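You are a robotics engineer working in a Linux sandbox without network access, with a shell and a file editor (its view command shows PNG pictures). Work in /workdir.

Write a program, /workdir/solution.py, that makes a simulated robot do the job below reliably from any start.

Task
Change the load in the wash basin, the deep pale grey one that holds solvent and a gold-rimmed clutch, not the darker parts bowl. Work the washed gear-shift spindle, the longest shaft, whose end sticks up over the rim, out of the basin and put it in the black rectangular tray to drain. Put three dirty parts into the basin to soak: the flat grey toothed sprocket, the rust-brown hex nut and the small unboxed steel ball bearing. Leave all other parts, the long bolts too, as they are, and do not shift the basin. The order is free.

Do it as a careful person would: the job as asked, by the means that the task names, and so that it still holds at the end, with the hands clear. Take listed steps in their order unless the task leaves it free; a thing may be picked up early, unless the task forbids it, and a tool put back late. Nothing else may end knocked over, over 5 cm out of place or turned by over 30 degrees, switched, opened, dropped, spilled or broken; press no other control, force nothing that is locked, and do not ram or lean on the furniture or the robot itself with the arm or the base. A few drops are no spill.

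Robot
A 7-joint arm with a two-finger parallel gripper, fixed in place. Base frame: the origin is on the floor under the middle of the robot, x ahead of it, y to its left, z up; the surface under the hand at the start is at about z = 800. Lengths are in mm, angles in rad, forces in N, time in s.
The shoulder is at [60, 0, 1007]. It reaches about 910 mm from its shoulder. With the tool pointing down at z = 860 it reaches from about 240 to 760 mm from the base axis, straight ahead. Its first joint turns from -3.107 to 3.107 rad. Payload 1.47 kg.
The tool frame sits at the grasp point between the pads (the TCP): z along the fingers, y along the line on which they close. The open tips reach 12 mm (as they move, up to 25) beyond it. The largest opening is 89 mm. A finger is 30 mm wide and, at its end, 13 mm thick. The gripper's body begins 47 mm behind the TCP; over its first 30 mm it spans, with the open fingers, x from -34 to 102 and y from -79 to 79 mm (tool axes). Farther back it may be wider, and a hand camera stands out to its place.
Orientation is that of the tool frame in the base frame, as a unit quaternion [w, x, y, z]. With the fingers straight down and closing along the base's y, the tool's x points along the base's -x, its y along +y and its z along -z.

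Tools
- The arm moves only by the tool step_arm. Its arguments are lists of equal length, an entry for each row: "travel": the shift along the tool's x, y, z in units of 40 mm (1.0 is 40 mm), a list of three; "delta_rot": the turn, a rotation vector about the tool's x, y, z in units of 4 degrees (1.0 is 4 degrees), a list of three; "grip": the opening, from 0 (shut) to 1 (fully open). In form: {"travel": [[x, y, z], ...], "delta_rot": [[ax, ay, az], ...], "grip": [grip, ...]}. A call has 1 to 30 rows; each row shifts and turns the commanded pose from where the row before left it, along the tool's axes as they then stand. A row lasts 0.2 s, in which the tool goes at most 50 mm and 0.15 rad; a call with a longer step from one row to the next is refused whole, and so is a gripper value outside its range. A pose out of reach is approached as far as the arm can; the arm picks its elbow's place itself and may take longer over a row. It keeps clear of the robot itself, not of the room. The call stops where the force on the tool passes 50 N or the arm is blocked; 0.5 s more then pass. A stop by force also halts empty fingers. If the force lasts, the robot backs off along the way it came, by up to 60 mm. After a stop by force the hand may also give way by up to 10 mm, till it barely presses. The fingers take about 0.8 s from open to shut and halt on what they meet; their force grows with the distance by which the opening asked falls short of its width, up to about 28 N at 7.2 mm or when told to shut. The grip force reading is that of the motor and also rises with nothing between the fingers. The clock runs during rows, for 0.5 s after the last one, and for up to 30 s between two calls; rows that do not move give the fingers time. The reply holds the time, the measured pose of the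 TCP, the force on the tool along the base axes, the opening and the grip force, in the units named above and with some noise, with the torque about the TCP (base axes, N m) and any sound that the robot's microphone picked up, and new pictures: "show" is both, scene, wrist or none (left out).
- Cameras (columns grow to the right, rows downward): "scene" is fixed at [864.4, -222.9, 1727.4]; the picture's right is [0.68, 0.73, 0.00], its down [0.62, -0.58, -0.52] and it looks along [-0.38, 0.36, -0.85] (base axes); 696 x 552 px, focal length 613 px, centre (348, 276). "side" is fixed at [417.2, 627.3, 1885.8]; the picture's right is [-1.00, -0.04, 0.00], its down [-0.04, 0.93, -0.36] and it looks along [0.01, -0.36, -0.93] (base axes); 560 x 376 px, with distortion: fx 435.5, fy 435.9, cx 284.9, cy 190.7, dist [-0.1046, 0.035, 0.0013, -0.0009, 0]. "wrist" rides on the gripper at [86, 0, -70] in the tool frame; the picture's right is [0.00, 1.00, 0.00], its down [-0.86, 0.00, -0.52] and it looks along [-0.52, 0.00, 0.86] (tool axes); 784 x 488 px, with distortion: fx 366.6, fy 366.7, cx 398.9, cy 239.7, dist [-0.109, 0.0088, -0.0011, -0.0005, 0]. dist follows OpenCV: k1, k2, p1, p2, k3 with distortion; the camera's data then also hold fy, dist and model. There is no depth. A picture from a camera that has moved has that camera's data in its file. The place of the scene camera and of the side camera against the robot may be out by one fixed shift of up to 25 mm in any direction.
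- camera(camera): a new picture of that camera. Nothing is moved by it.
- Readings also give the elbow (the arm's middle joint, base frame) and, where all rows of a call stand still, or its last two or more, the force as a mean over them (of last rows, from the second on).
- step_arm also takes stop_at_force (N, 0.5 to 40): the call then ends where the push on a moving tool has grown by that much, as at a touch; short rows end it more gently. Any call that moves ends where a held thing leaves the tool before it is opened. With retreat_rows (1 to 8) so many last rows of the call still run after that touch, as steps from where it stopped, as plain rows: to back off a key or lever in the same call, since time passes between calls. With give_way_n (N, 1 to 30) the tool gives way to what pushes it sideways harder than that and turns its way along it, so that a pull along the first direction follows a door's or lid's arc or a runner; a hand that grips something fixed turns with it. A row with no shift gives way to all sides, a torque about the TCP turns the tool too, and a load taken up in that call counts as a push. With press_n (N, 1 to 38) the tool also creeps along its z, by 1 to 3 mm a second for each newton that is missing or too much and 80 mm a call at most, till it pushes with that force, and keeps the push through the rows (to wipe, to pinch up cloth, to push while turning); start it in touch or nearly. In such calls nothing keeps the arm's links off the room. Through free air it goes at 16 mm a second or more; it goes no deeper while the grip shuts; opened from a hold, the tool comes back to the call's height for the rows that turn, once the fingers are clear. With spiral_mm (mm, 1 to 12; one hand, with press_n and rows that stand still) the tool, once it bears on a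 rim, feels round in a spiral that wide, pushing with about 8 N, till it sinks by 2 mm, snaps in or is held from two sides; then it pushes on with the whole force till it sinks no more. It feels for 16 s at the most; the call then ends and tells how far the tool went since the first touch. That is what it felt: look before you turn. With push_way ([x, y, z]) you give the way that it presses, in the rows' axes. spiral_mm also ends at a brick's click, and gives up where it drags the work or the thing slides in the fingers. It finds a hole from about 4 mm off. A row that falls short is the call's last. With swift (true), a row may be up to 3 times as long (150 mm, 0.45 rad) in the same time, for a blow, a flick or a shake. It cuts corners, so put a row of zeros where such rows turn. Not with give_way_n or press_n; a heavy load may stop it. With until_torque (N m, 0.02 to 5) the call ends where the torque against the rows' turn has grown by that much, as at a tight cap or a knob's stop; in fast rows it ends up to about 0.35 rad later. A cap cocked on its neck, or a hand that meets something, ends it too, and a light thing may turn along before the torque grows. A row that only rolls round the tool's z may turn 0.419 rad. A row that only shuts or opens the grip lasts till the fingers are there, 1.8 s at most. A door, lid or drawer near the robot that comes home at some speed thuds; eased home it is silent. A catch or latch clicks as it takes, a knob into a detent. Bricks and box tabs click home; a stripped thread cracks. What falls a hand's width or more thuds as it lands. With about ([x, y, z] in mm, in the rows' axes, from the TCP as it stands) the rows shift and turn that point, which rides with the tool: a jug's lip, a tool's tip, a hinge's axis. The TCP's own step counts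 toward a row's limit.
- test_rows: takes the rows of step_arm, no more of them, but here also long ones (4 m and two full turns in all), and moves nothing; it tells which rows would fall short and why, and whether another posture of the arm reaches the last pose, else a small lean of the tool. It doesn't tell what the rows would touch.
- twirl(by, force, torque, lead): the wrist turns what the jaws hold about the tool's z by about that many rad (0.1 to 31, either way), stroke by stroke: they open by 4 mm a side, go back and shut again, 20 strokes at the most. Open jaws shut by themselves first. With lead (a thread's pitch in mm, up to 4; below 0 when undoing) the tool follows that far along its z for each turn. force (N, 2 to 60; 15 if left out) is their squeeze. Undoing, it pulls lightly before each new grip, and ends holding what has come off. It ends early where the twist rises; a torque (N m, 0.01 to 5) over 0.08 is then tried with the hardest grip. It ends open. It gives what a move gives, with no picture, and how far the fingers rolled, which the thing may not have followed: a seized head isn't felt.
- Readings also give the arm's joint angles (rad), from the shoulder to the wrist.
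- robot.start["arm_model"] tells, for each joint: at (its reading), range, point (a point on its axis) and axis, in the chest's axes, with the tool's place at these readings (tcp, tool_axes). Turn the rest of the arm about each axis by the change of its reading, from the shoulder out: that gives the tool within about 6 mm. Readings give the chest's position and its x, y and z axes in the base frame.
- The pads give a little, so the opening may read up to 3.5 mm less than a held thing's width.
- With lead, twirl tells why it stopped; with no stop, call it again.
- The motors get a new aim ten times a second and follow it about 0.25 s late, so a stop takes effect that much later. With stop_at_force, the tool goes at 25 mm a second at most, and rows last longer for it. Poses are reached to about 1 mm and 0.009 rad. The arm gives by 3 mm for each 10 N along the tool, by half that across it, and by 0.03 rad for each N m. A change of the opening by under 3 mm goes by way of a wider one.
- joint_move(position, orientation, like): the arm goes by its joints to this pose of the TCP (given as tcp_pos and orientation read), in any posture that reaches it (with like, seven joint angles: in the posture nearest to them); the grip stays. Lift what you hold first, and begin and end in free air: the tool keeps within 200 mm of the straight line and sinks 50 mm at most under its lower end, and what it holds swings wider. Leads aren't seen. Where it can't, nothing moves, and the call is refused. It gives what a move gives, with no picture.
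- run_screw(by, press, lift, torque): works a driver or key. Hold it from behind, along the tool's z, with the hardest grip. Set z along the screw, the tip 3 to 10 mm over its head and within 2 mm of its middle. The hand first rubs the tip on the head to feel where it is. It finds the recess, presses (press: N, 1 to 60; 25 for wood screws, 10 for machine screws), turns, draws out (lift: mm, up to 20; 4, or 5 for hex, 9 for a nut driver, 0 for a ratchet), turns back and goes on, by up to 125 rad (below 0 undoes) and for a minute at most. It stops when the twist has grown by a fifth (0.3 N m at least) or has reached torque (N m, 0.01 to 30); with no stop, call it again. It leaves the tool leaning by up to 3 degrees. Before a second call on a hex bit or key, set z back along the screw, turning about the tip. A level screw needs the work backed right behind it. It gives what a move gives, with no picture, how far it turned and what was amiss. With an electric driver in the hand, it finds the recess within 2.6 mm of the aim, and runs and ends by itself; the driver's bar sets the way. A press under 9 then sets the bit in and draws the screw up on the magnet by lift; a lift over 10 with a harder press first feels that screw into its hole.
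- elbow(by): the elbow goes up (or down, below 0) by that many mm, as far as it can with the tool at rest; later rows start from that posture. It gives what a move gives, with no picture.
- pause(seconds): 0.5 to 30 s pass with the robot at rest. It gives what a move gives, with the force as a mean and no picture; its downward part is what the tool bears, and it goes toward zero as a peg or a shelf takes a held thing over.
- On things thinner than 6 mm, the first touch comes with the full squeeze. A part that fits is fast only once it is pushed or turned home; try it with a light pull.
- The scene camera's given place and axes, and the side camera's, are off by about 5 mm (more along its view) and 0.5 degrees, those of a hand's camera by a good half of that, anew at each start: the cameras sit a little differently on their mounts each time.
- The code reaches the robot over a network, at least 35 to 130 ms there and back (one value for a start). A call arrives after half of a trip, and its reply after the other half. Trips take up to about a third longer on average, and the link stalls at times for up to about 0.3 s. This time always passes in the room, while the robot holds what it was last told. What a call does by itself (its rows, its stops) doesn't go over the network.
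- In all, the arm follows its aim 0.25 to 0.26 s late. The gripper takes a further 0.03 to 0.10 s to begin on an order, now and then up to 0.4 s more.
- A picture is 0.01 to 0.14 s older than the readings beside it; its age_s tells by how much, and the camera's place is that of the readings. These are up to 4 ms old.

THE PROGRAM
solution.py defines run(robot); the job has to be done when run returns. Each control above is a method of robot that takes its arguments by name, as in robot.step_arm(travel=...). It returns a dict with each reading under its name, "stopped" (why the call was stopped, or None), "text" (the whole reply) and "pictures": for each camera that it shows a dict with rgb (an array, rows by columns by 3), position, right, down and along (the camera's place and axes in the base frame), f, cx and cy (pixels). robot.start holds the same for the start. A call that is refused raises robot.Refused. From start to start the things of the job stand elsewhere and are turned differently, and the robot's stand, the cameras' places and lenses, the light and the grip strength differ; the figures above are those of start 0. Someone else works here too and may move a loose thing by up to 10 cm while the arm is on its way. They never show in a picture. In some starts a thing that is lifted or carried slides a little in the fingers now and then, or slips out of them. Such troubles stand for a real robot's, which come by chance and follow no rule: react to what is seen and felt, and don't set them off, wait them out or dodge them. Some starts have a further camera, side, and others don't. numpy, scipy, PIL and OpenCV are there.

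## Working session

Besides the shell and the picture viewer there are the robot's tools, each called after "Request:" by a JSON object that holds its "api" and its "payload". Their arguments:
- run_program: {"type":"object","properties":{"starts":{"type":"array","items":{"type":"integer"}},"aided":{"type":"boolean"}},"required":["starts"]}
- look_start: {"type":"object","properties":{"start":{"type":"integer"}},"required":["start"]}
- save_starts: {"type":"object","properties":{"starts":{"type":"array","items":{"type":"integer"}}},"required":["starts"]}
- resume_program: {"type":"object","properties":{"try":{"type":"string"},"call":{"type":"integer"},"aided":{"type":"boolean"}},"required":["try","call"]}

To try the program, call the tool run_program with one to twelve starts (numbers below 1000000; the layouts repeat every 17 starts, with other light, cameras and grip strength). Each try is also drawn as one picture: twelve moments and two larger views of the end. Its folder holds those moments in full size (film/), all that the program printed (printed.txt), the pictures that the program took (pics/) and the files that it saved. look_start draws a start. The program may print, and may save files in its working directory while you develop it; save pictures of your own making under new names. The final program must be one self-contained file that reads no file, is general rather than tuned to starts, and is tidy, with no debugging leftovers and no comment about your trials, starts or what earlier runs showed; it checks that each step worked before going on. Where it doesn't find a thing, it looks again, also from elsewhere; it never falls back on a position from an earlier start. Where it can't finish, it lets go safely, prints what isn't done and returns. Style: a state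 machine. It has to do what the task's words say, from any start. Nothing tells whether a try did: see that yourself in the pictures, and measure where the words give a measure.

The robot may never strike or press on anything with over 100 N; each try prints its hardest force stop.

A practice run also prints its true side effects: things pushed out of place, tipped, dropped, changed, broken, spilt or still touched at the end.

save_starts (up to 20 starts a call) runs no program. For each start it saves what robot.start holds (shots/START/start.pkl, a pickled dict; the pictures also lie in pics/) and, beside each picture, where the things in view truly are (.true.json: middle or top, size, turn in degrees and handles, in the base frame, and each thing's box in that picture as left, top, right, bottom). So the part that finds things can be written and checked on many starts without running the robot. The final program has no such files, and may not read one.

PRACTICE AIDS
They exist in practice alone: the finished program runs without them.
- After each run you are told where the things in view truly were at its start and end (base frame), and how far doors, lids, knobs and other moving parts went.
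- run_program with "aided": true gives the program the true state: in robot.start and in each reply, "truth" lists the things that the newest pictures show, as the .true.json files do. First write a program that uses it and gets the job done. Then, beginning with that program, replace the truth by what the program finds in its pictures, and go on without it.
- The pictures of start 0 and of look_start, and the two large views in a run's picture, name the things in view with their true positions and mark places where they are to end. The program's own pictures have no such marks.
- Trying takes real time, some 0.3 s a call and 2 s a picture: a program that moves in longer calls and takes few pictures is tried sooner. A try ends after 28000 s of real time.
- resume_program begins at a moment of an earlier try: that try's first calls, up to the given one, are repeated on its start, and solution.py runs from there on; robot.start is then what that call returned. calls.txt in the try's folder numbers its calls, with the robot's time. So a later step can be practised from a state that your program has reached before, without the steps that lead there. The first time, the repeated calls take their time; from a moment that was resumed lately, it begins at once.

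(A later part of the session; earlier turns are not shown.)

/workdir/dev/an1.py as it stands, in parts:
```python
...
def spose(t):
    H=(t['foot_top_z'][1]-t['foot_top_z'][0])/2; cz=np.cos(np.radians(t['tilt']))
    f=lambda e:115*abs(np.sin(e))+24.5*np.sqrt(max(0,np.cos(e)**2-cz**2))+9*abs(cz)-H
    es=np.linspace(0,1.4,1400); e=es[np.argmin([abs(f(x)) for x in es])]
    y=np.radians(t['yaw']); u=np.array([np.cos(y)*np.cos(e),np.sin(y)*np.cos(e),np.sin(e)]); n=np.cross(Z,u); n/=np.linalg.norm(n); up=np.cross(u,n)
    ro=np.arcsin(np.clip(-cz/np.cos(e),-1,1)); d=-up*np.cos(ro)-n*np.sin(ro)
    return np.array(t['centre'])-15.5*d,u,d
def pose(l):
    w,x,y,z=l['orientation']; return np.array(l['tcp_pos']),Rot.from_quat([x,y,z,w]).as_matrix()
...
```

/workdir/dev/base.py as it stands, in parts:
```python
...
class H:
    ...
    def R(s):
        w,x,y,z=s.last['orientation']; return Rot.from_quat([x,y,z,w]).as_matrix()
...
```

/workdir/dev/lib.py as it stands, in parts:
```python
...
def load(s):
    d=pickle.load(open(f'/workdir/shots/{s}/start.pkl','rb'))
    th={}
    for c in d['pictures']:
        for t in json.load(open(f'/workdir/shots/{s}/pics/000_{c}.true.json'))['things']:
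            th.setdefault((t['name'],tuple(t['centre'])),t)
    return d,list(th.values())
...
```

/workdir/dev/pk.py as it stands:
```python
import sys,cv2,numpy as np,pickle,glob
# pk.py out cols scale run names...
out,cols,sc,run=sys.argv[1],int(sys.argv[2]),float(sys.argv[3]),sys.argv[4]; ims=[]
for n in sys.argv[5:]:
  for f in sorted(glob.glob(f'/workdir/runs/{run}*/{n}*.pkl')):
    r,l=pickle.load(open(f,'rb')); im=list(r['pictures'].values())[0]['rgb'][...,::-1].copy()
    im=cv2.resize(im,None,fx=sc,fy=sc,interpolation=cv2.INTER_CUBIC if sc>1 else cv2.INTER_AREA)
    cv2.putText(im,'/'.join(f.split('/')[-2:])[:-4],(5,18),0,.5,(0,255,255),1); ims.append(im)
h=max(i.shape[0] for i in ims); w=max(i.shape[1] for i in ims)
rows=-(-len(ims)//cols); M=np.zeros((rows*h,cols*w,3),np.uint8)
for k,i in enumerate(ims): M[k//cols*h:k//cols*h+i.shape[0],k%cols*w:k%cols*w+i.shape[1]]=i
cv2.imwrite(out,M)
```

Request:
{"api": "run_program", "payload": {"starts": [1,3,4,9,11,12,13,15], "aided": true}}

```text
start 1: the program ran to its end; ended at 179 s after 137 calls; force stops 0; side effects: none; picture: runs/005_start1/film.png
truly, at the start (base frame, mm): gear-shift spindle middle [842.0, 155.0, 847.0], turned 50.0 degrees; drain tray middle [492.0, 300.0, 833.0], turned 180.0 degrees; front sprocket middle [451.0, 253.0, 812.0], turned -178.0 degrees; wash basin middle [804.0, 155.0, 846.0], turned 90.0 degrees; rusty nut middle [445.0, 169.0, 814.0], turned -178.0 degrees; worn ball bearing middle [316.0, 21.0, 804.0], turned -146.0 degrees; clutch cover middle [510.0, -252.0, 842.0], turned 90.0 degrees; sprocket cover middle [468.0, 0.0, 825.0], turned 90.0 degrees; flat screwdriver middle [225.0, -200.0, 815.0], turned 92.0 degrees; worn ball bearing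 inner race middle [316.0, 21.0, 804.0], turned to 0.0 degrees (shut 0.0, open 360.0); oil-filter rotor cover middle [695.0, -307.0, 875.0], turned 93.0 degrees; kick-start lever middle [647.0, 1.0, 815.0], turned 90.0 degrees
truly, at the end (base frame, mm): gear-shift spindle middle [543.0, 283.0, 819.0], turned 127.0 degrees; drain tray middle [494.0, 301.0, 833.0], turned -180.0 degrees; front sprocket middle [769.0, 112.0, 832.0], turned -110.0 degrees; wash basin middle [804.0, 155.0, 846.0], turned 90.0 degrees; rusty nut middle [875.0, 121.0, 811.0], turned -151.0 degrees; worn ball bearing middle [316.0, 21.0, 804.0], turned -146.0 degrees; clutch bolt middle [785.0, 178.0, 876.0], turned 135.0 degrees; clutch bolt middle [788.0, 208.0, 862.0], turned 135.0 degrees; clutch bolt middle [755.0, 174.0, 862.0], turned 135.0 degrees; clutch lifter plate middle [772.0, 191.0, 861.0], turned 135.0 degrees; clutch bolt middle [758.0, 204.0, 848.0], turned 135.0 degrees; clutch pack spring middle [789.0, 174.0, 867.0], turned 136.0 degrees; clutch pack spring middle [792.0, 204.0, 853.0], turned 136.0 degrees; clutch pack spring middle [759.0, 170.0, 853.0], turned 135.0 degrees; left carton flap middle [992.0, 487.0, 1017.0], turned to -0.0 degrees (shut 0.0, open 190.0); clutch pack middle [778.0, 185.0, 849.0], turned 135.0 degrees
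truly, parts that move: worn ball bearing inner race turns from 0 (shut) to 360 (open) degrees: 0 at the start, 0 to 0 on the way, 0 at the end; kick-start lever boss turns from 0 (shut) to -95 (open) degrees: -0 at the start, -0.1 to -0 on the way, -0.1 at the end; caliper slider slides from 0 (shut) to 150 (open) mm: -0 at the start, -0 to -0 on the way, -0 at the end; bearing box lid turns from 0 (shut) to 150 (open) degrees: -0 at the start, -0 to -0 on the way, -0 at the end; left carton flap turns from 0 (shut) to 190 (open) degrees: -0 at the start, -0 to -0 on the way, -0 at the end

start 3: the program ran to its end; ended at 159 s after 111 calls; force stops 0; side effects: none; picture: runs/005_start3/film.png
truly, at the start (base frame, mm): gear-shift spindle middle [842.0, 205.0, 847.0], turned 50.0 degrees; drain tray middle [492.0, 350.0, 833.0], turned 180.0 degrees; front sprocket middle [451.0, 304.0, 812.0], turned -178.0 degrees; wash basin middle [804.0, 206.0, 846.0], turned 90.0 degrees; rusty nut middle [444.0, 220.0, 814.0], turned -178.0 degrees; worn ball bearing middle [221.0, 54.0, 804.0], turned 19.0 degrees; worn ball bearing inner race middle [221.0, 54.0, 804.0], turned to 0.0 degrees (shut 0.0, open 360.0); sprocket cover middle [468.0, 51.0, 825.0], turned 90.0 degrees
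truly, at the end (base frame, mm): gear-shift spindle middle [544.0, 332.0, 819.0], turned 125.0 degrees; drain tray middle [493.0, 351.0, 833.0], turned 180.0 degrees; front sprocket middle [772.0, 162.0, 832.0], turned -126.0 degrees; wash basin middle [804.0, 205.0, 846.0], turned 90.0 degrees; rusty nut middle [834.0, 213.0, 815.0], turned 36.0 degrees; worn ball bearing middle [860.0, 231.0, 808.0], turned -3.0 degrees; clutch bolt middle [785.0, 228.0, 876.0], turned 136.0 degrees; clutch bolt middle [755.0, 225.0, 862.0], turned 136.0 degrees; clutch bolt middle [788.0, 258.0, 862.0], turned 136.0 degrees; clutch lifter plate middle [771.0, 241.0, 861.0], turned 136.0 degrees; clutch bolt middle [758.0, 255.0, 848.0], turned 136.0 degrees; clutch pack spring middle [789.0, 224.0, 867.0], turned 136.0 degrees; clutch pack spring middle [759.0, 220.0, 853.0], turned 135.0 degrees; clutch pack spring middle [792.0, 254.0, 853.0], turned 136.0 degrees; clutch pack middle [778.0, 235.0, 849.0], turned 136.0 degrees; long flange bolt middle [566.0, 400.0, 815.0], turned -156.0 degrees
truly, parts that move: worn ball bearing inner race turns from 0 (shut) to 360 (open) degrees: 0 at the start, 0 to 0.5 on the way, 0.5 at the end; kick-start lever boss turns from 0 (shut) to -95 (open) degrees: -0 at the start, -0 to -0 on the way, -0 at the end; caliper slider slides from 0 (shut) to 150 (open) mm: -0 at the start, -0 to -0 on the way, -0 at the end; bearing box lid turns from 0 (shut) to 150 (open) degrees: -0 at the start, -0 to -0 on the way, -0 at the end; left carton flap turns from 0 (shut) to 190 (open) degrees: -0 at the start, -0 to -0 on the way, -0 at the end; bearing box lid turns from 0 (shut) to 150 (open) degrees: -0 at the start, -0 to -0 on the way, -0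 at the end; bearing box lid turns from 0 (shut) to 150 (open) degrees: -0 at the start, -0 to -0 on the way, -0 at the end

start 4: the program ran to its end; ended at 153 s after 111 calls; force stops 0; side effects: none; picture: runs/005_start4/film.png
truly, at the start (base frame, mm): gear-shift spindle middle [842.0, 255.0, 847.0], turned 50.0 degrees; drain tray middle [492.0, 400.0, 833.0], turned 180.0 degrees; front sprocket middle [451.0, 353.0, 812.0], turned -178.0 degrees; wash basin middle [804.0, 255.0, 846.0], turned 90.0 degrees; rusty nut middle [445.0, 269.0, 814.0], turned -178.0 degrees; worn ball bearing middle [319.0, 193.0, 804.0], turned 78.0 degrees; rubber mallet middle [260.0, 420.0, 829.0], turned 94.0 degrees; worn ball bearing inner race middle [319.0, 193.0, 804.0], turned to 0.0 degrees (shut 0.0, open 360.0); long flange bolt middle [417.0, 434.0, 811.0], turned -110.0 degrees
truly, at the end (base frame, mm): gear-shift spindle middle [546.0, 385.0, 819.0], turned 125.0 degrees; drain tray middle [495.0, 403.0, 833.0], turned 180.0 degrees; front sprocket middle [769.0, 212.0, 832.0], turned -109.0 degrees; wash basin middle [804.0, 255.0, 846.0], turned 90.0 degrees; rusty nut middle [881.0, 238.0, 817.0], turned -75.0 degrees; worn ball bearing middle [858.0, 281.0, 808.0], turned 36.0 degrees; clutch bolt middle [785.0, 278.0, 876.0], turned 135.0 degrees; clutch bolt middle [755.0, 275.0, 862.0], turned 135.0 degrees; clutch lifter plate middle [771.0, 291.0, 861.0], turned 135.0 degrees; clutch bolt middle [788.0, 308.0, 862.0], turned 135.0 degrees; clutch pack spring middle [789.0, 274.0, 867.0], turned 136.0 degrees; clutch bolt middle [758.0, 305.0, 848.0], turned 135.0 degrees; clutch pack spring middle [759.0, 270.0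, 853.0], turned 135.0 degrees; clutch pack spring middle [792.0, 304.0, 853.0], turned 136.0 degrees; clutch pack middle [778.0, 285.0, 849.0], turned 135.0 degrees; clutch pack spring middle [762.0, 300.0, 839.0], turned 135.0 degrees
truly, parts that move: worn ball bearing inner race turns from 0 (shut) to 360 (open) degrees: 0 at the start, -0.3 to 0 on the way, -0.3 at the end; kick-start lever boss turns from 0 (shut) to -95 (open) degrees: -0 at the start, -0 to -0 on the way, -0 at the end; caliper slider slides from 0 (shut) to 150 (open) mm: -0 at the start, -0 to -0 on the way, -0 at the end; bearing box lid turns from 0 (shut) to 150 (open) degrees: -0 at the start, -0 to -0 on the way, -0 at the end; bearing box lid turns from 0 (shut) to 150 (open) degrees: -0 at the start, -0 to -0 on the way, -0 at the end; bearing box lid turns from 0 (shut) to 150 (open) degrees: -0 at the start, -0 to -0 on the way, -0 at the end

start 9: the program ran to its end; ended at 206 s after 163 calls; force stops 4, the hardest at 81 N; side effects: old bearing is still touched; picture: runs/005_start9/film.png
truly, at the start (base frame, mm): gear-shift spindle middle [842.0, 255.0, 847.0], turned 50.0 degrees; drain tray middle [492.0, 400.0, 833.0], turned 180.0 degrees; front sprocket middle [451.0, 354.0, 812.0], turned -178.0 degrees; wash basin middle [804.0, 256.0, 846.0], turned 90.0 degrees; rusty nut middle [444.0, 270.0, 814.0], turned -178.0 degrees; worn ball bearing middle [222.0, 79.0, 804.0], turned 70.0 degrees; sprocket cover middle [468.0, 101.0, 825.0], turned 90.0 degrees; worn ball bearing inner race middle [222.0, 79.0, 804.0], turned to 0.0 degrees (shut 0.0, open 360.0)
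truly, at the end (base frame, mm): gear-shift spindle middle [546.0, 384.0, 819.0], turned 125.0 degrees; drain tray middle [494.0, 401.0, 833.0], turned 180.0 degrees; front sprocket middle [769.0, 212.0, 832.0], turned -104.0 degrees; wash basin middle [804.0, 255.0, 846.0], turned 90.0 degrees; rusty nut middle [507.0, 327.0, 820.0], turned -178.0 degrees; worn ball bearing middle [122.0, 97.0, 744.0], turned 66.0 degrees; clutch bolt middle [788.0, 308.0, 862.0], turned 136.0 degrees; clutch bolt middle [758.0, 305.0, 848.0], turned 136.0 degrees; clutch bolt middle [785.0, 278.0, 876.0], turned 136.0 degrees; long flange bolt middle [567.0, 451.0, 815.0], turned -156.0 degrees; clutch bolt middle [755.0, 275.0, 862.0], turned 136.0 degrees; clutch lifter plate middle [771.0, 291.0, 861.0], turned 136.0 degrees; bearing box lid middle [690.0, 557.0, 821.0], turned to -0.0 degrees (shut 0.0, open 150.0); clutch pack spring middle [792.0, 304.0, 853.0], turned 136.0 degrees; clutch pack spring middle [789.0, 274.0, 867.0], turned 136.0 degrees; bearing box lid middle [748.0, 560.0, 821.0], turned to -0.0 degrees (shut 0.0, open 150.0)
truly, parts that move: worn ball bearing inner race turns from 0 (shut) to 360 (open) degrees: 0 at the start, 0 to 0 on the way, 0 at the end; kick-start lever boss turns from 0 (shut) to -95 (open) degrees: -0 at the start, -0 to -0 on the way, -0 at the end; caliper slider slides from 0 (shut) to 150 (open) mm: -0 at the start, -0 to -0 on the way, -0 at the end; bearing box lid turns from 0 (shut) to 150 (open) degrees: -0 at the start, -0 to -0 on the way, -0 at the end; bearing box lid turns from 0 (shut) to 150 (open) degrees: -0 at the start, -0 to -0 on the way, -0 at the end; bearing box lid turns from 0 (shut) to 150 (open) degrees: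 -0 at the start, -0 to -0 on the way, -0 at the end

start 11: the program ran to its end; ended at 154 s after 111 calls; force stops 0; side effects: none; picture: runs/005_start11/film.png
truly, at the start (base frame, mm): gear-shift spindle middle [892.0, 205.0, 847.0], turned 50.0 degrees; drain tray middle [542.0, 350.0, 833.0], turned 180.0 degrees; front sprocket middle [501.0, 304.0, 812.0], turned -178.0 degrees; wash basin middle [854.0, 206.0, 846.0], turned 90.0 degrees; rusty nut middle [494.0, 220.0, 814.0], turned -178.0 degrees; worn ball bearing middle [355.0, 5.0, 804.0], turned 167.0 degrees; sprocket cover middle [518.0, 51.0, 825.0], turned 90.0 degrees; worn ball bearing inner race middle [355.0, 5.0, 804.0], turned to 0.0 degrees (shut 0.0, open 360.0); long flange bolt middle [552.0, 296.0, 816.0], turned -51.0 degrees; long flange bolt middle [467.0, 384.0, 811.0], turned -110.0 degrees; flat screwdriver middle [275.0, -150.0, 815.0], turned 92.0 degrees; kick-start lever boss middle [684.0, 164.0, 811.0], turned to -0.0 degrees (shut 0.0, open -95.0); rubber mallet middle [310.0, 370.0, 829.0], turned 94.0 degrees; clutch cover middle [560.0, -202.0, 842.0], turned 90.0 degrees
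truly, at the end (base frame, mm): gear-shift spindle middle [599.0, 337.0, 819.0], turned 121.0 degrees; drain tray middle [544.0, 352.0, 833.0], turned -180.0 degrees; front sprocket middle [816.0, 165.0, 809.0], turned -99.0 degrees; wash basin middle [854.0, 205.0, 846.0], turned 90.0 degrees; rusty nut middle [883.0, 224.0, 815.0], turned 3.0 degrees; worn ball bearing middle [918.0, 242.0, 808.0], turned 63.0 degrees; clutch bolt middle [835.0, 228.0, 876.0], turned 136.0 degrees; clutch bolt middle [805.0, 225.0, 862.0], turned 136.0 degrees; clutch lifter plate middle [821.0, 241.0, 861.0], turned 136.0 degrees; clutch bolt middle [838.0, 258.0, 862.0], turned 136.0 degrees; clutch bolt middle [808.0, 255.0, 848.0], turned 136.0 degrees; clutch pack spring middle [839.0, 224.0, 867.0], turned 136.0 degrees; clutch pack spring middle [809.0, 221.0, 853.0], turned 135.0 degrees; clutch pack spring middle [842.0, 254.0, 853.0], turned 136.0 degrees; clutch pack middle [828.0, 235.0, 849.0], turned 136.0 degrees; long flange bolt middle [626.0, 405.0, 815.0], turned -156.0 degrees
truly, parts that move: worn ball bearing inner race turns from 0 (shut) to 360 (open) degrees: 0 at the start, 0 to 0.8 on the way, 0.8 at the end; kick-start lever boss turns from 0 (shut) to -95 (open) degrees: -0 at the start, -0.1 to -0 on the way, -0.1 at the end; caliper slider slides from 0 (shut) to 150 (open) mm: -0 at the start, -0 to -0 on the way, -0 at the end; bearing box lid turns from 0 (shut) to 150 (open) degrees: -0 at the start, -0 to -0 on the way, -0 at the end; bearing box lid turns from 0 (shut) to 150 (open) degrees: -0 at the start, -0 to -0 on the way, -0 at the end; bearing box lid turns from 0 (shut) to 150 (open) degrees: -0 at the start, -0 to -0 on the way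, -0 at the end

start 12: the program ran to its end; ended at 157 s after 111 calls; force stops 0; side effects: none; picture: runs/005_start12/film.png
truly, at the start (base frame, mm): gear-shift spindle middle [842.0, 205.0, 847.0], turned 50.0 degrees; drain tray middle [514.0, 515.0, 829.0], turned 177.0 degrees; front sprocket middle [469.0, 472.0, 811.0], turned 180.0 degrees; wash basin middle [804.0, 205.0, 846.0], turned 90.0 degrees; rusty nut middle [459.0, 388.0, 814.0], turned 180.0 degrees; worn ball bearing middle [285.0, -45.0, 804.0], turned -144.0 degrees; clutch cover middle [510.0, -202.0, 842.0], turned 90.0 degrees; sprocket cover middle [468.0, 50.0, 825.0], turned 90.0 degrees; worn ball bearing inner race middle [285.0, -45.0, 804.0], turned to 0.0 degrees (shut 0.0, open 360.0); flat screwdriver middle [225.0, -150.0, 815.0], turned 92.0 degrees
truly, at the end (base frame, mm): gear-shift spindle middle [566.0, 501.0, 814.0], turned 124.0 degrees; drain tray middle [515.0, 515.0, 828.0], turned 178.0 degrees; front sprocket middle [770.0, 163.0, 832.0], turned -120.0 degrees; wash basin middle [804.0, 205.0, 846.0], turned 90.0 degrees; rusty nut middle [870.0, 236.0, 810.0], turned -161.0 degrees; worn ball bearing middle [833.0, 233.0, 808.0], turned -117.0 degrees; clutch bolt middle [785.0, 229.0, 876.0], turned 135.0 degrees; clutch bolt middle [755.0, 225.0, 862.0], turned 135.0 degrees; clutch bolt middle [788.0, 259.0, 862.0], turned 135.0 degrees; clutch lifter plate middle [772.0, 242.0, 860.0], turned 135.0 degrees; clutch bolt middle [758.0, 255.0, 848.0], turned 135.0 degrees; clutch pack spring middle [789.0, 224.0, 867.0], turned 136.0 degrees; clutch pack spring middle [759.0, 221.0, 853.0], turned 135.0 degrees; clutch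 pack spring middle [792.0, 254.0, 852.0], turned 136.0 degrees; clutch pack middle [778.0, 235.0, 849.0], turned 135.0 degrees; drive gear middle [801.0, 213.0, 821.0], turned 90.0 degrees
truly, parts that move: worn ball bearing inner race turns from 0 (shut) to 360 (open) degrees: 0 at the start, 0 to 0.5 on the way, 0.5 at the end; kick-start lever boss turns from 0 (shut) to -95 (open) degrees: -0 at the start, -0 to -0 on the way, -0 at the end; caliper slider slides from 0 (shut) to 150 (open) mm: 0.1 at the start, -0 to 0.1 on the way, -0 at the end; tester contact finger turns from 0 (shut) to 110 (open) degrees: 110 at the start, 110 to 110 on the way, 110 at the end; bearing box lid turns from 0 (shut) to 150 (open) degrees: -0 at the start, -0 to -0 on the way, -0 at the end; bearing box lid turns from 0 (shut) to 150 (open) degrees: -0 at the start, -0 to -0 on the way, -0 at the end; bearing box lid turns from 0 (shut) to 150 (open) degrees: -0 at the start, -0 to -0 on the way, -0 at the end

start 13: the program ran to its end; ended at 155 s after 111 calls; force stops 0; side effects: none; picture: runs/005_start13/film.png
truly, at the start (base frame, mm): gear-shift spindle middle [842.0, 155.0, 847.0], turned 50.0 degrees; drain tray middle [492.0, 300.0, 833.0], turned 180.0 degrees; front sprocket middle [451.0, 254.0, 812.0], turned -178.0 degrees; wash basin middle [804.0, 156.0, 846.0], turned 90.0 degrees; rusty nut middle [444.0, 170.0, 814.0], turned -178.0 degrees; worn ball bearing middle [237.0, 86.0, 804.0], turned 113.0 degrees; sprocket cover middle [468.0, 1.0, 825.0], turned 90.0 degrees; worn ball bearing inner race middle [237.0, 86.0, 804.0], turned to 0.0 degrees (shut 0.0, open 360.0); long flange bolt middle [502.0, 246.0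, 816.0], turned -51.0 degrees; kick-start lever boss middle [634.0, 114.0, 811.0], turned to -0.0 degrees (shut 0.0, open -95.0); clutch cover middle [510.0, -252.0, 842.0], turned 90.0 degrees; kick-start lever middle [647.0, 1.0, 815.0], turned 90.0 degrees; long flange bolt middle [417.0, 334.0, 811.0], turned -110.0 degrees
truly, at the end (base frame, mm): gear-shift spindle middle [547.0, 287.0, 819.0], turned 125.0 degrees; drain tray middle [495.0, 305.0, 832.0], turned 180.0 degrees; front sprocket middle [773.0, 112.0, 832.0], turned -119.0 degrees; wash basin middle [804.0, 155.0, 846.0], turned 90.0 degrees; rusty nut middle [874.0, 190.0, 810.0], turned -134.0 degrees; worn ball bearing middle [856.0, 178.0, 815.0], turned 107.0 degrees; clutch bolt middle [785.0, 178.0, 876.0], turned 136.0 degrees; clutch bolt middle [788.0, 208.0, 862.0], turned 136.0 degrees; clutch bolt middle [755.0, 175.0, 862.0], turned 136.0 degrees; clutch lifter plate middle [771.0, 191.0, 861.0], turned 136.0 degrees; clutch bolt middle [758.0, 205.0, 848.0], turned 136.0 degrees; clutch pack spring middle [789.0, 174.0, 867.0], turned 136.0 degrees; clutch pack spring middle [792.0, 204.0, 853.0], turned 136.0 degrees; clutch pack spring middle [759.0, 170.0, 853.0], turned 135.0 degrees; clutch pack middle [778.0, 185.0, 849.0], turned 136.0 degrees; bearing box lid middle [690.0, 457.0, 821.0], turned to -0.0 degrees (shut 0.0, open 150.0)
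truly, parts that move: worn ball bearing inner race turns from 0 (shut) to 360 (open) degrees: 0 at the start, 0 to 0 on the way, 0 at the end; kick-start lever boss turns from 0 (shut) to -95 (open) degrees: -0 at the start, -0 to -0 on the way, -0 at the end; caliper slider slides from 0 (shut) to 150 (open) mm: -0 at the start, -0 to -0 on the way, -0 at the end; bearing box lid turns from 0 (shut) to 150 (open) degrees: -0 at the start, -0 to -0 on the way, -0 at the end; bearing box lid turns from 0 (shut) to 150 (open) degrees: -0 at the start, -0 to -0 on the way, -0 at the end; bearing box lid turns from 0 (shut) to 150 (open) degrees: -0 at the start, -0 to -0 on the way, -0 at the end

start 15: the program ran to its end; ended at 158 s after 111 calls; force stops 0; side effects: none; picture: runs/005_start15/film.png
truly, at the start (base frame, mm): gear-shift spindle middle [842.0, 205.0, 847.0], turned 50.0 degrees; drain tray middle [492.0, 350.0, 833.0], turned 180.0 degrees; front sprocket middle [451.0, 303.0, 812.0], turned -178.0 degrees; wash basin middle [804.0, 205.0, 846.0], turned 90.0 degrees; rusty nut middle [445.0, 219.0, 814.0], turned -178.0 degrees; worn ball bearing middle [248.0, 118.0, 804.0], turned -17.0 degrees; rubber mallet middle [260.0, 370.0, 829.0], turned 94.0 degrees; long flange bolt middle [417.0, 384.0, 811.0], turned -110.0 degrees; worn ball bearing inner race middle [248.0, 118.0, 804.0], turned to 0.0 degrees (shut 0.0, open 360.0); long flange bolt middle [433.0, 461.0, 812.0], turned -92.0 degrees
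truly, at the end (base frame, mm): gear-shift spindle middle [546.0, 336.0, 819.0], turned 125.0 degrees; drain tray middle [494.0, 352.0, 833.0], turned 180.0 degrees; front sprocket middle [769.0, 162.0, 832.0], turned -113.0 degrees; wash basin middle [804.0, 205.0, 846.0], turned 90.0 degrees; rusty nut middle [881.0, 187.0, 811.0], turned -154.0 degrees; worn ball bearing middle [857.0, 231.0, 808.0], turned -55.0 degrees; clutch bolt middle [785.0, 228.0, 876.0], turned 136.0 degrees; clutch bolt middle [755.0, 224.0, 862.0], turned 136.0 degrees; clutch bolt middle [788.0, 258.0, 862.0], turned 136.0 degrees; clutch lifter plate middle [772.0, 241.0, 861.0], turned 136.0 degrees; clutch bolt middle [758.0, 254.0, 848.0], turned 136.0 degrees; clutch pack spring middle [789.0, 224.0, 867.0], turned 136.0 degrees; clutch pack spring middle [759.0, 220.0, 853.0], turned 135.0 degrees; clutch pack spring middle [792.0, 254.0, 853.0], turned 136.0 degrees; clutch pack middle [778.0, 235.0, 849.0], turned 136.0 degrees; long flange bolt middle [570.0, 402.0, 815.0], turned -157.0 degrees
truly, parts that move: worn ball bearing inner race turns from 0 (shut) to 360 (open) degrees: 0 at the start, 0 to 0 on the way, 0 at the end; kick-start lever boss turns from 0 (shut) to -95 (open) degrees: -0 at the start, -0 to -0 on the way, -0 at the end; caliper slider slides from 0 (shut) to 150 (open) mm: -0 at the start, -0 to -0 on the way, -0 at the end; bearing box lid turns from 0 (shut) to 150 (open) degrees: -0 at the start, -0 to -0 on the way, -0 at the end
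```

```bash
cd /workdir; f(){ sed -e 's/\[[-0-9., ]*\] None$//' -e 's/; the commanded pose.*//' -e 's/T \[[-0-9., ]*\]//' runs/$1/printed.txt | grep -v '^$' | cut -c1-210; }; for s in 1 3 4 9 11 12 13 15; do echo == $s; f 005_start$s | grep -e TEXT -e "stopped" -e "^touch" | sed -e 's/op .*\] stopped/stopped/' -e 's/the force on the tool changed by as much as was asked/guard/' -e "s/\['t.*//" | cut -c1-170| head -12; done; echo; f 005_start1 | sed -n '/t 1[12][0-9]\./,$p' | sed -n 4,20p; echo; f 005_start9 | sed -n '/t 9[0-9]\./,$p' | head -48
```

```text
== 1
go t 45.5 [494.3, 311.0, 864.8] err [-0.28 -0.08 36.87] 0.48 F [-1.6, 0.8, -0.1]  stopped in row 3: the force on the tool changed by as much as wa
go t 63.5 [451.0, 254.4, 826.4] err [-0.44  0.4   5.58] 0.24 F [-0.4, 0.7, 0.9]  stopped in row 5: the force on the tool changed by as much as was as
touch at 0.5951738947178491 
touch at -4.843065967455068 
   TEXT out of reach, approached as far as the arm can: row 1 (row 1: the arm would meet the robot's body; short by 5.0 mm and 0.0 rad)
touch at 41.48497377870817 
touch at 40.384973778708144 
touch at 40.68497377870821 
== 3
go t 47.0 [493.9, 361.2, 865.5] err [-0.68  0.12 37.57] 0.28 F [-0.3, -0.1, 0.2]  stopped in row 3: the force on the tool changed by as much as w
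go t 66.7 [449.3, 303.8, 826.3] err [-0.14  0.8   5.48] 0.05 F [-0.7, 0.0, 0.3]  stopped in row 4: the force on the tool changed by as much as was a
touch at 0.4765340660162032 
touch at -3.882713550744384 
go t 132.7 [222.5, 55.6, 824.4] err [0.39 1.23 7.04] 0.2 F [-0.2, 0.5, 1.4]  stopped in row 4: guard
touch at 2.075637199189469 
== 4
go t 47.4 [495.2, 411.3, 865.8] err [ 0.62  0.22 37.87] 0.36 F [-2.2, -0.6, 0.0]  stopped in row 3: the force on the tool changed by as much as 
go t 66.3 [451.1, 354.8, 826.4] err [-0.34  0.8   5.58] 0.18 F [-0.2, -1.2, 0.5]  stopped in row 5: the force on the tool changed by as much as was a
touch at 0.5888948427649154 
touch at -4.992438897517204 
go t 128.0 [319.5, 195.3, 823.1] err [0.5  2.3  5.68] 0.23 F [1.1, 0.9, 0.3]  stopped in row 4: the force on the tool changed by as much as was ask
touch at 0.6849737787082084 
== 9
go t 45.6 [493.7, 411.9, 866.0] err [-0.88  0.82 38.07] 0.39 F [-1.9, 0.7, -0.4]  stopped in row 3: the force on the tool changed by as much as 
go t 63.9 [450.9, 355.2, 826.4] err [-0.54  1.2   5.58] 0.13 F [-0.4, 0.0, 1.0]  stopped in row 5: the force on the tool changed by as much as was 
touch at 0.6014529466707792 
go t 95.5 [444.6, 272.5, 835.1] err [-0.57  1.5   0.95] 0.49 F [-0.5, 0.2, 1.1]  stopped in row 6: the force on the tool changed by as much as was 
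touch at -4.013249324947726 
go t 108.2 [510.3, 310.6, 848.1] err [-0.87  2.6  13.95] 0.77 F [-0.7, 1.1, 2.9]  stopped in row 3: the force on the tool changed by as much as was
touch at 8.979935300478601 
go t 120.2 [510.6, 319.8, 845.7] err [-0.57  1.8  11.55] 0.55 F [0.7, 0.2, 0.5]  stopped in row 2: the force on the tool changed by as much as was 
touch at 6.56583399639198 
go t 151.3 [221.6, 83.6, 824.4] err [-1.45  4.09  7.04] 0.61 F [0.9, 0.1, 0.6]  stopped in row 4: the force on the tool changed by as much as was 
touch at 2.0517380334580118 
go t 157.1 [221.5, 82.0, 929.7] err [-0.5  3.  -0.3] 0.44 F [0.6, 0.2, 0.4]  stopped in row 5: the held thing left the tool
== 11
go t 45.9 [541.1, 364.3, 860.5] err [ 1.41  0.03 34.05] 0.26 F [0.9, 0.1, -1.5]  stopped in row 4: the force on the tool changed by as much as wa
go t 64.5 [500.9, 305.0, 826.6] err [0.46 1.   5.78] 0.29 F [-0.5, 0.3, -0.2]  stopped in row 5: the force on the tool changed by as much as was as
touch at 0.738267772827168 
touch at -4.362889759099723 
go t 128.2 [356.7, 6.1, 823.0] err [1.7  1.1  5.58] 0.17 F [0.7, 1.7, 0.0]  stopped in row 5: the force on the tool changed by as much as was aske
touch at 0.5849737787081892 
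== 12
go t 46.2 [518.0, 527.1, 860.9] err [ 1.42  1.02 32.97] 0.44 F [0.2, 0.1, -2.6]  stopped in row 4: the force on the tool changed by as much as was a
go t 64.0 [468.9, 472.7, 824.1] err [-0.54  1.7   5.28] 0.24 F [0.9, 0.1, 0.7]  stopped in row 5: the force on the tool changed by as much as was ask
touch at 0.30204492814234385 
go t 97.3 [459.0, 388.4, 830.8] err [-1.17  1.4   5.65] 0.17 F [-1.0, 0.8, 0.8]  stopped in row 5: the force on the tool changed by as much as was ask
touch at 0.7151506103826719 
go t 129.5 [283.5, -41.7, 823.2] err [-1.5   3.3   5.78] 0.36 F [-0.9, -0.7, -0.6]  stopped in row 5: the force on the tool changed by as much as
touch at 0.7849737787082347 
== 13
go t 46.0 [494.9, 310.5, 866.7] err [ 0.32 -0.58 38.77] 0.43 F [-1.8, 0.0, 0.1]  stopped in row 3: the force on the tool changed by as much as w
go t 65.9 [451.1, 254.8, 826.5] err [-0.34  0.8   5.68] 0.26 F [0.1, 0.8, 1.4]  stopped in row 5: the force on the tool changed by as much as was a
touch at 0.6886975156077639 
touch at -3.9071676001519435 
go t 129.7 [236.9, 86.9, 823.2] err [-0.1   0.9   5.78] 0.15 F [-0.6, 0.2, 0.4]  stopped in row 5: the force on the tool changed by as much as was 
touch at 0.7849737787082347 
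== 15
go t 46.9 [496.0, 360.6, 865.2] err [ 1.42 -0.48 37.27] 0.88 F [0.1, 1.3, -0.8]  stopped in row 3: the force on the tool changed by as much as wa
go t 66.2 [451.9, 304.7, 826.7] err [0.46 0.7  5.88] 0.16 F [0.2, 0.5, 0.7]  stopped in row 4: the force on the tool changed by as much as was ask
touch at 0.8380704456700165 
touch at -4.7802754479257565 
go t 132.3 [247.6, 118.3, 823.2] err [-0.4   0.3   5.78] 0.26 F [-0.4, -0.3, 0.8]  stopped in row 4: the force on the tool changed by as much as w
touch at 0.7849737787082347 

   MOVED rusty nut [446.0, 171.0, 840.0] [875.0, 121.0, 811.0] -151.0 7
go t 116.2 [599.1, 219.6, 999.7] err [-0.9 -0.4 -0.3] 0.24 F [0.9, 0.8, 0.2]  op 89.1 0.0 
go t 119.8 [315.8, 65.6, 953.9] err [-0.87  0.29  0.25] 0.31 F [-0.5, 0.1, 0.3]  op 89.1 0.3 
go t 121.2 [315.1, -35.7, 954.0] err [-1.57 -1.01  0.35] 0.1 F [0.4, -0.6, 0.8]  op 89.1 0.1 
go t 122.7 [314.6, 21.8, 874.1] err [-1.4  0.8  0.1] 0.23 F [0.2, -0.2, -0.5]  op 47.8 0.1 
go t 123.5 [315.0, 21.5, 863.7] err [-1.    0.5  33.28] 0.23 F [0.0, 0.2, 0.1]  op 47.8 0.1 
   TEXT out of reach, approached as far as the arm can: row 1 (row 1: the arm would meet the robot's body; short by 5.0 mm and 0.0 rad)
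go t 125.3 [315.0, 21.4, 863.9] err [-1.    0.4  46.48] 0.12 F [0.1, 0.3, 0.1]  op 47.8 0.1 
touch at 41.48497377870817 ['t: 125.3', 'tcp_pos: [315.0, 21.4, 863.9]']
go t 126.5 [313.9, 20.0, 913.3] err [-1.1  -1.4  46.26] 0.12 F [-0.9, -0.1, -0.1]  op 47.8 0.0 
grip t 127.6 [313.9, 20.0, 913.3] err None None F [-0.2, -1.1, -0.2]  op 0.0 22.4 
go t 130.2 [314.3, 20.0, 984.0] err [ 0.4  0.  45.7] 0.12 F [-0.7, 0.0, -0.2]  op 0.0 23.1 
go t 131.2 [315.6, 21.2, 975.2] err [-0.4  0.2 45.2] 0.12 F [0.0, -0.4, 0.1]  op 0.0 22.8 
go t 132.4 [315.8, 65.9, 999.1] err [-0.87  0.59 45.45] 0.24 F [0.3, 0.6, 0.4]  op 88.5 0.0 
go t 133.9 [315.5, -34.1, 999.0] err [-1.17  0.59 45.35] 0.18 F [-0.2, 0.1, 1.5]  op 88.5 0.2 
go t 135.3 [315.2, 21.3, 919.1] err [-0.8  0.3 45.1] 0.12 F [-0.5, -0.7, -1.0]  op 48.6 0.1 
go t 136.8 [314.9, 21.4, 875.9] err [-1.1   0.4  45.48] 0.16 F [0.2, 0.6, 0.9]  op 48.6 0.0 

go t 90.6 [446.9, 219.9, 952.4] err [ 0.47 -1.1  -1.25] 0.4 F [-0.1, 0.5, 0.1]  op 88.6 0.1 
go t 92.1 [441.9, 272.2, 889.2] err [ 0.3   1.2  -1.66] 0.46 F [-0.3, 0.4, 0.0]  op 36.7 0.0 
go t 93.6 [444.7, 272.8, 845.0] err [ 0.34  1.8  -2.12] 0.26 F [-0.3, 0.4, 0.0]  op 36.7 0.1 
go t 95.5 [444.6, 272.5, 835.1] err [-0.57  1.5   0.95] 0.49 F [-0.5, 0.2, 1.1]  op 36.7 0.0 [0.438, 0.171, 0.192, 2.265, -0.115, 0.658, 0.723] stopped in row 6: the force on the tool changed by as much as was 
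touch at -4.013249324947726 ['t: 95.5', 'tcp_pos: [444.6, 272.5, 835.1]']
go t 96.5 [443.5, 273.4, 836.3] err [-0.96  0.9  -1.1 ] 0.46 F [0.7, 1.1, 0.5]  op 36.7 0.1 
grip t 97.7 [443.4, 273.5, 836.3] err None None F [-0.3, 0.1, 0.7]  op 0.0 22.9 
go t 99.1 [442.0, 274.3, 860.4] err [-1.4  0.8 -0.9] 0.46 F [0.0, -0.2, 0.0]  op 0.0 23.1 
   MOVED rusty nut [446.0, 271.0, 821.0] [512.0, 308.0, 821.0] 180.0 2
go t 100.8 [445.9, 272.0, 929.5] err [-0.1  1.  -0.5] 0.46 F [0.5, 0.4, 0.4]  op 0.0 23.1 
go t 102.5 [513.4, 358.8, 952.0] err [ 0.97  0.8  -1.65] 0.4 F [-0.2, -0.5, 0.0]  op 88.9 0.0 
go t 104.0 [511.0, 259.8, 953.0] err [-1.43  1.8  -0.65] 0.45 F [0.0, 1.3, 0.2]  op 88.9 0.1 
go t 105.5 [507.1, 310.2, 890.4] err [-0.5   2.2  -0.46] 0.47 F [-0.7, 0.7, 0.3]  op 36.7 0.1 
go t 107.0 [510.6, 310.7, 848.6] err [0.24 2.7  1.48] 0.52 F [-0.2, -0.1, 2.5]  op 37.3 0.3 
go t 108.2 [510.3, 310.6, 848.1] err [-0.87  2.6  13.95] 0.77 F [-0.7, 1.1, 2.9]  op 37.3 0.2 [0.433, 0.361, 0.195, 1.955, -0.145, 0.775, 0.723] stopped in row 3: the force on the tool changed by as much as was
touch at 8.979935300478601 ['t: 108.2', 'tcp_pos: [510.3, 310.6, 848.1]']
go t 109.2 [509.0, 311.5, 848.6] err [-1.16  0.9  -1.8 ] 0.6 F [0.2, 0.2, -0.9]  op 37.3 0.0 
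grip t 110.4 [509.5, 312.0, 849.6] err None None F [0.5, 0.5, 0.9]  op 0.0 22.2 
go t 111.9 [509.2, 312.2, 873.9] err [-0.3  0.2 -0.7] 0.6 F [-0.9, -0.7, 0.6]  op 0.0 22.9 
   MOVED rusty nut [512.0, 308.0, 821.0] [512.0, 318.0, 821.0] -179.0 2
go t 113.4 [512.3, 310.2, 928.9] err [ 0.3  2.2 -1.1] 0.6 F [-0.7, -0.3, -0.9]  op 0.0 22.3 
go t 114.8 [511.7, 370.7, 952.7] err [-0.73  2.7  -0.95] 0.64 F [0.0, 0.1, -0.1]  op 88.6 0.2 
go t 116.2 [511.8, 269.1, 953.2] err [-0.63  1.1  -0.45] 0.54 F [0.0, 1.1, -0.5]  op 88.6 0.1 
go t 117.7 [508.4, 319.4, 890.0] err [ 0.8   1.4  -0.86] 0.49 F [-0.1, 0.2, 0.2]  op 37.1 0.1 
go t 119.2 [509.5, 320.1, 846.1] err [-0.86  2.1  -1.02] 0.55 F [0.6, 0.3, -0.6]  op 37.1 0.0 
go t 120.2 [510.6, 319.8, 845.7] err [-0.57  1.8  11.55] 0.55 F [0.7, 0.2, 0.5]  op 37.1 0.0 [0.456, 0.384, 0.188, 1.925, -0.155, 0.789, 0.744] stopped in row 2: the force on the tool changed by as much as was 
touch at 6.56583399639198 ['t: 120.2', 'tcp_pos: [510.6, 319.8, 845.7]']
go t 121.2 [509.7, 322.0, 848.2] err [-0.76  2.2   0.2 ] 0.55 F [-0.4, 0.5, 0.4]  op 37.1 0.0 
grip t 122.4 [509.6, 321.9, 848.9] err None None F [-0.7, -0.8, 2.3]  op 0.3 21.3 
go t 124.0 [509.1, 322.4, 872.7] err [-0.5  0.5 -1.2] 0.46 F [-0.5, 0.8, -0.8]  op 0.3 20.9 
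   MOVED rusty nut [512.0, 318.0, 821.0] [507.0, 327.0, 820.0] -178.0 2
go t 125.4 [512.1, 320.0, 929.8] err [ 0.1  2.  -0.2] 0.46 F [0.6, 0.1, -0.2]  op 0.3 21.6 
go t 127.0 [599.7, 318.9, 949.9] err [-0.3 -1.1 -0.1] 0.35 F [0.5, -0.3, 0.2]  op 0.3 21.1 
go t 129.3 [832.5, 275.5, 959.2] err [-2.41 -4.    0.23] 0.62 F [0.1, 0.6, 0.1]  op 0.3 21.2 
go t 133.2 [849.2, 278.3, 883.5] err [-0.71 -1.2  -0.47] 0.53 F [1.2, -0.9, -0.1]  op 0.3 21.1 
grip t 134.4 [849.2, 278.3, 883.5] err None None F [-0.4, 0.0, 0.1]  op 26.9 0.1 
["joints allow a turn about the tool's z of: [3.316, -3.84]", 'chest position: [0.0, -0.1, 1006.9]', 'chest axes: [[1.0, 0.0, 0.0], [0.0, 1.0, 0.0], [0.0, 0.0, 1.0]]']
go t 136.4 [833.8, 278.9, 960.2] err [-1.11 -0.6   1.23] 0.53 F [-0.4, 0.1, -0.2]  op 26.9 0.1 
go t 137.9 [772.2, 255.6, 1021.5] err [-1.8 -0.4  1.5] 0.42 F [-0.5, 0.1, -0.3]  op 26.9 0.1 
go t 139.5 [794.5, 157.2, 961.1] err [ 0.25 -2.    0.  ] 0.39 F [-0.1, -0.2, -0.9]  op 88.9 0.0 
go t 142.0 [599.7, 321.4, 1000.4] err [-0.3  1.4  0.4] 0.57 F [0.2, -0.3, -0.1]  op 88.9 0.1 
go t 145.3 [227.9, 102.9, 952.2] err [-1.57  4.39 -1.45] 0.56 F [0.1, 0.7, -0.3]  op 88.9 0.0 
go t 146.8 [227.3, 0.8, 952.1] err [-2.17  2.29 -1.55] 0.5 F [0.1, -0.4, 0.1]  op 88.9 0.0 
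go t 148.5 [225.0, 85.0, 872.3] err [-2.48  3.33 -1.43] 0.54 F [0.0, -0.4, 0.5]  op 48.3 0.2 
go t 150.0 [221.3, 83.3, 828.5] err [-2.77  3.29 -1.81] 0.61 F [-0.3, -1.3, -0.3]  op 48.3 0.0 
go t 151.3 [221.6, 83.6, 824.4] err [-1.45  4.09  7.04] 0.61 F [0.9, 0.1, 0.6]  op 48.3 0.0 [0.442, -0.845, 0.049, 3.124, 0.047, 0.942, -0.002] stopped in row 4: the force on the tool changed by as much as was 
touch at 2.0517380334580118 ['t: 151.3', 'tcp_pos: [221.6, 83.6, 824.4]']
go t 152.2 [219.8, 87.5, 827.8] err [-2.05  3.78  0.27] 0.61 F [0.4, 0.2, 0.5]  op 48.3 0.0 
```

```bash
cd /workdir; f(){ sed -e 's/; the commanded pose.*//' -e 's/T \[[-0-9., ]*\]//' runs/$1/printed.txt | grep -v '^$' | cut -c1-230; }; f 005_start9 | sed -n '/t 152\.2/,$p' | head -14; f 005_start1 | grep -e "t 122.7" -e "t 123.5"; for s in 1 3 4 9 11 12 13 15; do echo == $s;  python3 - <<EOF
import sys; sys.path.insert(0,'dev')
from an1 import *
for f in sorted(glob.glob('runs/005_start$s/*.pkl')):
    r,l=pickle.load(open(f,'rb')); p,R=pose(l); T={t['name']:t for t in r['truth']}; n=f.split('/')[-1]
    if n[2:-10] in('gripped','up','touch') and 'gear-shift spindle' in T:
        c,u,d=spose(T['gear-shift spindle']); ut=R.T@u
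        print(n[2:-10],'collar',R.T@(c+53*u-p),'pitch %.1f'%np.degrees(np.arcsin(ut[2])),'arm %.0f'%np.degrees(np.arcsin((R.T@d)[1])),l['opening'],l['finger_force'],T['wash basin']['centre'][:2] if 'wash basin' in T else '')
EOF
done; python3 dev/pk.py dev/a.png 3 .8 005_start9 2[2-9] 3[4-9]basin 4[0-1] | head; ls runs/005_start9/*.pkl | xargs -n1 basename | tr '\n' ' '
```

```text
go t 152.2 [219.8, 87.5, 827.8] err [-2.05  3.78  0.27] 0.61 F [0.4, 0.2, 0.5]  op 48.3 0.0 [0.456, -0.859, 0.059, 3.119, 0.058, 0.962, 0.014] None
grip t 153.4 [219.7, 87.5, 827.9] err None None F [0.4, -0.4, 0.4]  op 32.1 27.9 [0.456, -0.859, 0.059, 3.119, 0.058, 0.962, 0.014] None
go t 155.0 [218.3, 91.8, 851.6] err [-1.4  4.3 -1.3] 0.44 F [0.0, -0.1, -0.6]  op 32.1 27.6 [0.466, -0.915, 0.061, 3.067, 0.063, 1.077, 0.023] None
   MOVED worn ball bearing [222.0, 79.0, 804.0] [217.0, 91.0, 828.0] 70.0 0
go t 157.1 [221.5, 82.0, 929.7] err [-0.5  3.  -0.3] 0.44 F [0.6, 0.2, 0.4]  op 0.2 22.3 [0.431, -1.028, 0.028, 2.882, 0.026, 1.375, -0.007] stopped in row 5: the held thing left the tool
go t 158.5 [225.9, 108.9, 954.4] err [-0.91  2.79  0.75] 0.53 F [-0.2, 0.0, -0.4]  op 88.3 0.0 [0.503, -1.344, 0.073, 2.976, 0.073, 1.302, -0.002] None
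   MOVED worn ball bearing [217.0, 91.0, 828.0] [122.0, 97.0, 744.0] 66.0 0
go t 159.6 [184.1, 66.6, 954.8] err [52.29 54.49  1.15] 0.53 F [-0.1, 0.3, 0.3]  op 88.3 0.1 [0.469, -1.709, 0.002, 3.025, 0.014, 1.614, -0.045] None
   TEXT out of reach, approached as far as the arm can: row 2 (row 2: the arm would meet the robot's body; short by 9.0 mm and 0.0 rad)
go t 161.4 [180.6, 151.0, 823.3] err [53.32 50.94  9.57] 0.99 F [0.6, 0.4, 2.0]  op 51.6 0.8 [0.632, -0.778, 0.328, 3.079, 0.312, 0.927, 0.145] stopped in row 6: the force on the tool passed its limit at 50 N (the readings are fro
   TEXT stops so far: 1, the hardest at 50 N
go t 162.6 [181.1, 151.2, 820.6] err [57.11 53.05 49.29] 3.98 F [0.3, -0.1, -0.3]  op 54.4 0.2 [0.635, -0.77, 0.386, 3.081, 0.305, 0.906, 0.213] stopped in row 3: the force on the tool passed its limit at 81 N (the readings are fr
   TEXT stops so far: 2, the hardest at 81 N
go t 163.6 [182.2, 150.7, 822.0] err [59.19 53.11 63.64] 4.45 F [2.2, -3.6, 6.4]  op 49.2 3.5 [0.634, -0.775, 0.389, 3.079, 0.3, 0.913, 0.22] stopped in row 2: the force on the tool changed by as much as was asked
go t 122.7 [314.6, 21.8, 874.1] err [-1.4  0.8  0.1] 0.23 F [0.2, -0.2, -0.5]  op 47.8 0.1 [-1.154, -1.47, 1.087, 2.779, 1.08, 1.642, -0.916] None
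go t 123.5 [315.0, 21.5, 863.7] err [-1.    0.5  33.28] 0.23 F [0.0, 0.2, 0.1]  op 47.8 0.1 [-1.147, -1.464, 1.124, 2.794, 1.114, 1.62, -0.915] None
== 1
gripped collar [-0.06  0.21 14.43] pitch 5.0 arm 6 16.7 28.1 [804.0, 155.0]
up collar [-1.13  0.97 16.72] pitch -27.4 arm -26 16.6 27.8 [804.0, 155.0]
touch collar [-0.87  0.96 17.42] pitch -5.3 arm -22 16.1 28.1 [804.0, 155.0]
== 3
gripped collar [-0.69  1.23 16.96] pitch 5.5 arm 4 17.0 26.9 [804.0, 206.0]
up collar [-1.89  1.09 19.06] pitch -26.7 arm -27 16.8 27.2 [804.0, 205.0]
touch collar [-2.75  0.62 19.3 ] pitch -2.5 arm -23 15.4 26.7 [804.0, 205.0]
== 4
gripped collar [ 0.38  0.7  16.39] pitch 5.0 arm 6 16.5 28.0 [804.0, 255.0]
up collar [-0.23  0.75 18.12] pitch -30.5 arm -26 16.3 27.5 [804.0, 255.0]
touch collar [-0.82  0.32 19.42] pitch -3.7 arm -22 16.1 27.9 [804.0, 255.0]
== 9
gripped collar [ 0.62  0.4  15.19] pitch 4.9 arm 7 16.7 28.2 [804.0, 256.0]
up collar [ 0.4   0.72 17.87] pitch -29.1 arm -24 16.7 27.9 [804.0, 255.0]
touch collar [-1.55  0.93 21.04] pitch -3.7 arm -22 16.1 27.7 [804.0, 255.0]
== 11
gripped collar [-6.76 -0.   13.79] pitch 17.8 arm -6 16.9 23.5 [854.0, 206.0]
up collar [-6.91  0.18 15.92] pitch -6.0 arm -26 18.3 24.4 [854.0, 205.0]
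touch collar [-6.92  0.58 15.21] pitch 13.7 arm -23 15.5 24.0 [854.0, 205.0]
== 12
gripped collar [ 0.79  0.03 14.9 ] pitch 4.9 arm 7 17.0 28.3 [804.0, 205.0]
up collar [ 0.85  0.8  17.64] pitch -26.7 arm -25 16.3 27.8 [804.0, 205.0]
touch collar [ 1.87  1.32 18.36] pitch -1.9 arm -22 15.5 28.1 [804.0, 205.0]
== 13
gripped collar [ 0.21  0.3  16.63] pitch 5.0 arm 6 16.7 28.0 [804.0, 156.0]
up collar [-0.82  1.24 18.41] pitch -28.7 arm -27 17.2 27.7 [804.0, 155.0]
touch collar [-1.66  1.07 20.07] pitch -3.5 arm -22 16.1 27.6 [804.0, 155.0]
== 15
gripped collar [ 0.97  0.49 15.69] pitch 4.9 arm 5 16.6 27.9 [804.0, 205.0]
up collar [ 0.37  1.54 18.4 ] pitch -24.1 arm -26 16.9 27.6 [805.0, 205.0]
touch collar [ 0.49  0.95 19.27] pitch -3.9 arm -22 16.0 27.7 [804.0, 205.0]
00survey_wrist.pkl 01survey_wrist.pkl 02survey_wrist.pkl 03survey_wrist.pkl 04tray_wrist.pkl 05tray_wrist.pkl 06basin_wrist.pkl 07basin_wrist.pkl 08basin_wrist.pkl 09pre_wrist.pkl 10gripped_wrist.pkl 11off_wrist.pkl 12up_wrist.pkl 13over_wrist.pkl 14touch_wrist.pkl 15tray_wrist.pkl 16tray_wrist.pkl 17above_wrist.pkl 18above_wrist.pkl 19close_wrist.pkl 20held_wrist.pkl 21basin_wrist.pkl 22above_wrist.pkl 23above_wrist.pkl 24close_wrist.pkl 25held_wrist.pkl 26above_wrist.pkl 27above_wrist.pkl 28close_wrist.pkl 29held_wrist.pkl 30above_wrist.pkl 31above_wrist.pkl 32close_wrist.pkl 33held_wrist.pkl 34basin_wrist.pkl 35above_wrist.pkl 36above_wrist.pkl 37close_wrist.pkl 38held_wrist.pkl 39above_wrist.pkl 40above_wrist.pkl 41close_wrist.pkl 42held_wrist.pkl 43above_wrist.pkl 44above_wrist.pkl 45close_wrist.pkl 46held_wrist.pkl 47basin_wrist.pkl 48survey_wrist.pkl 
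```

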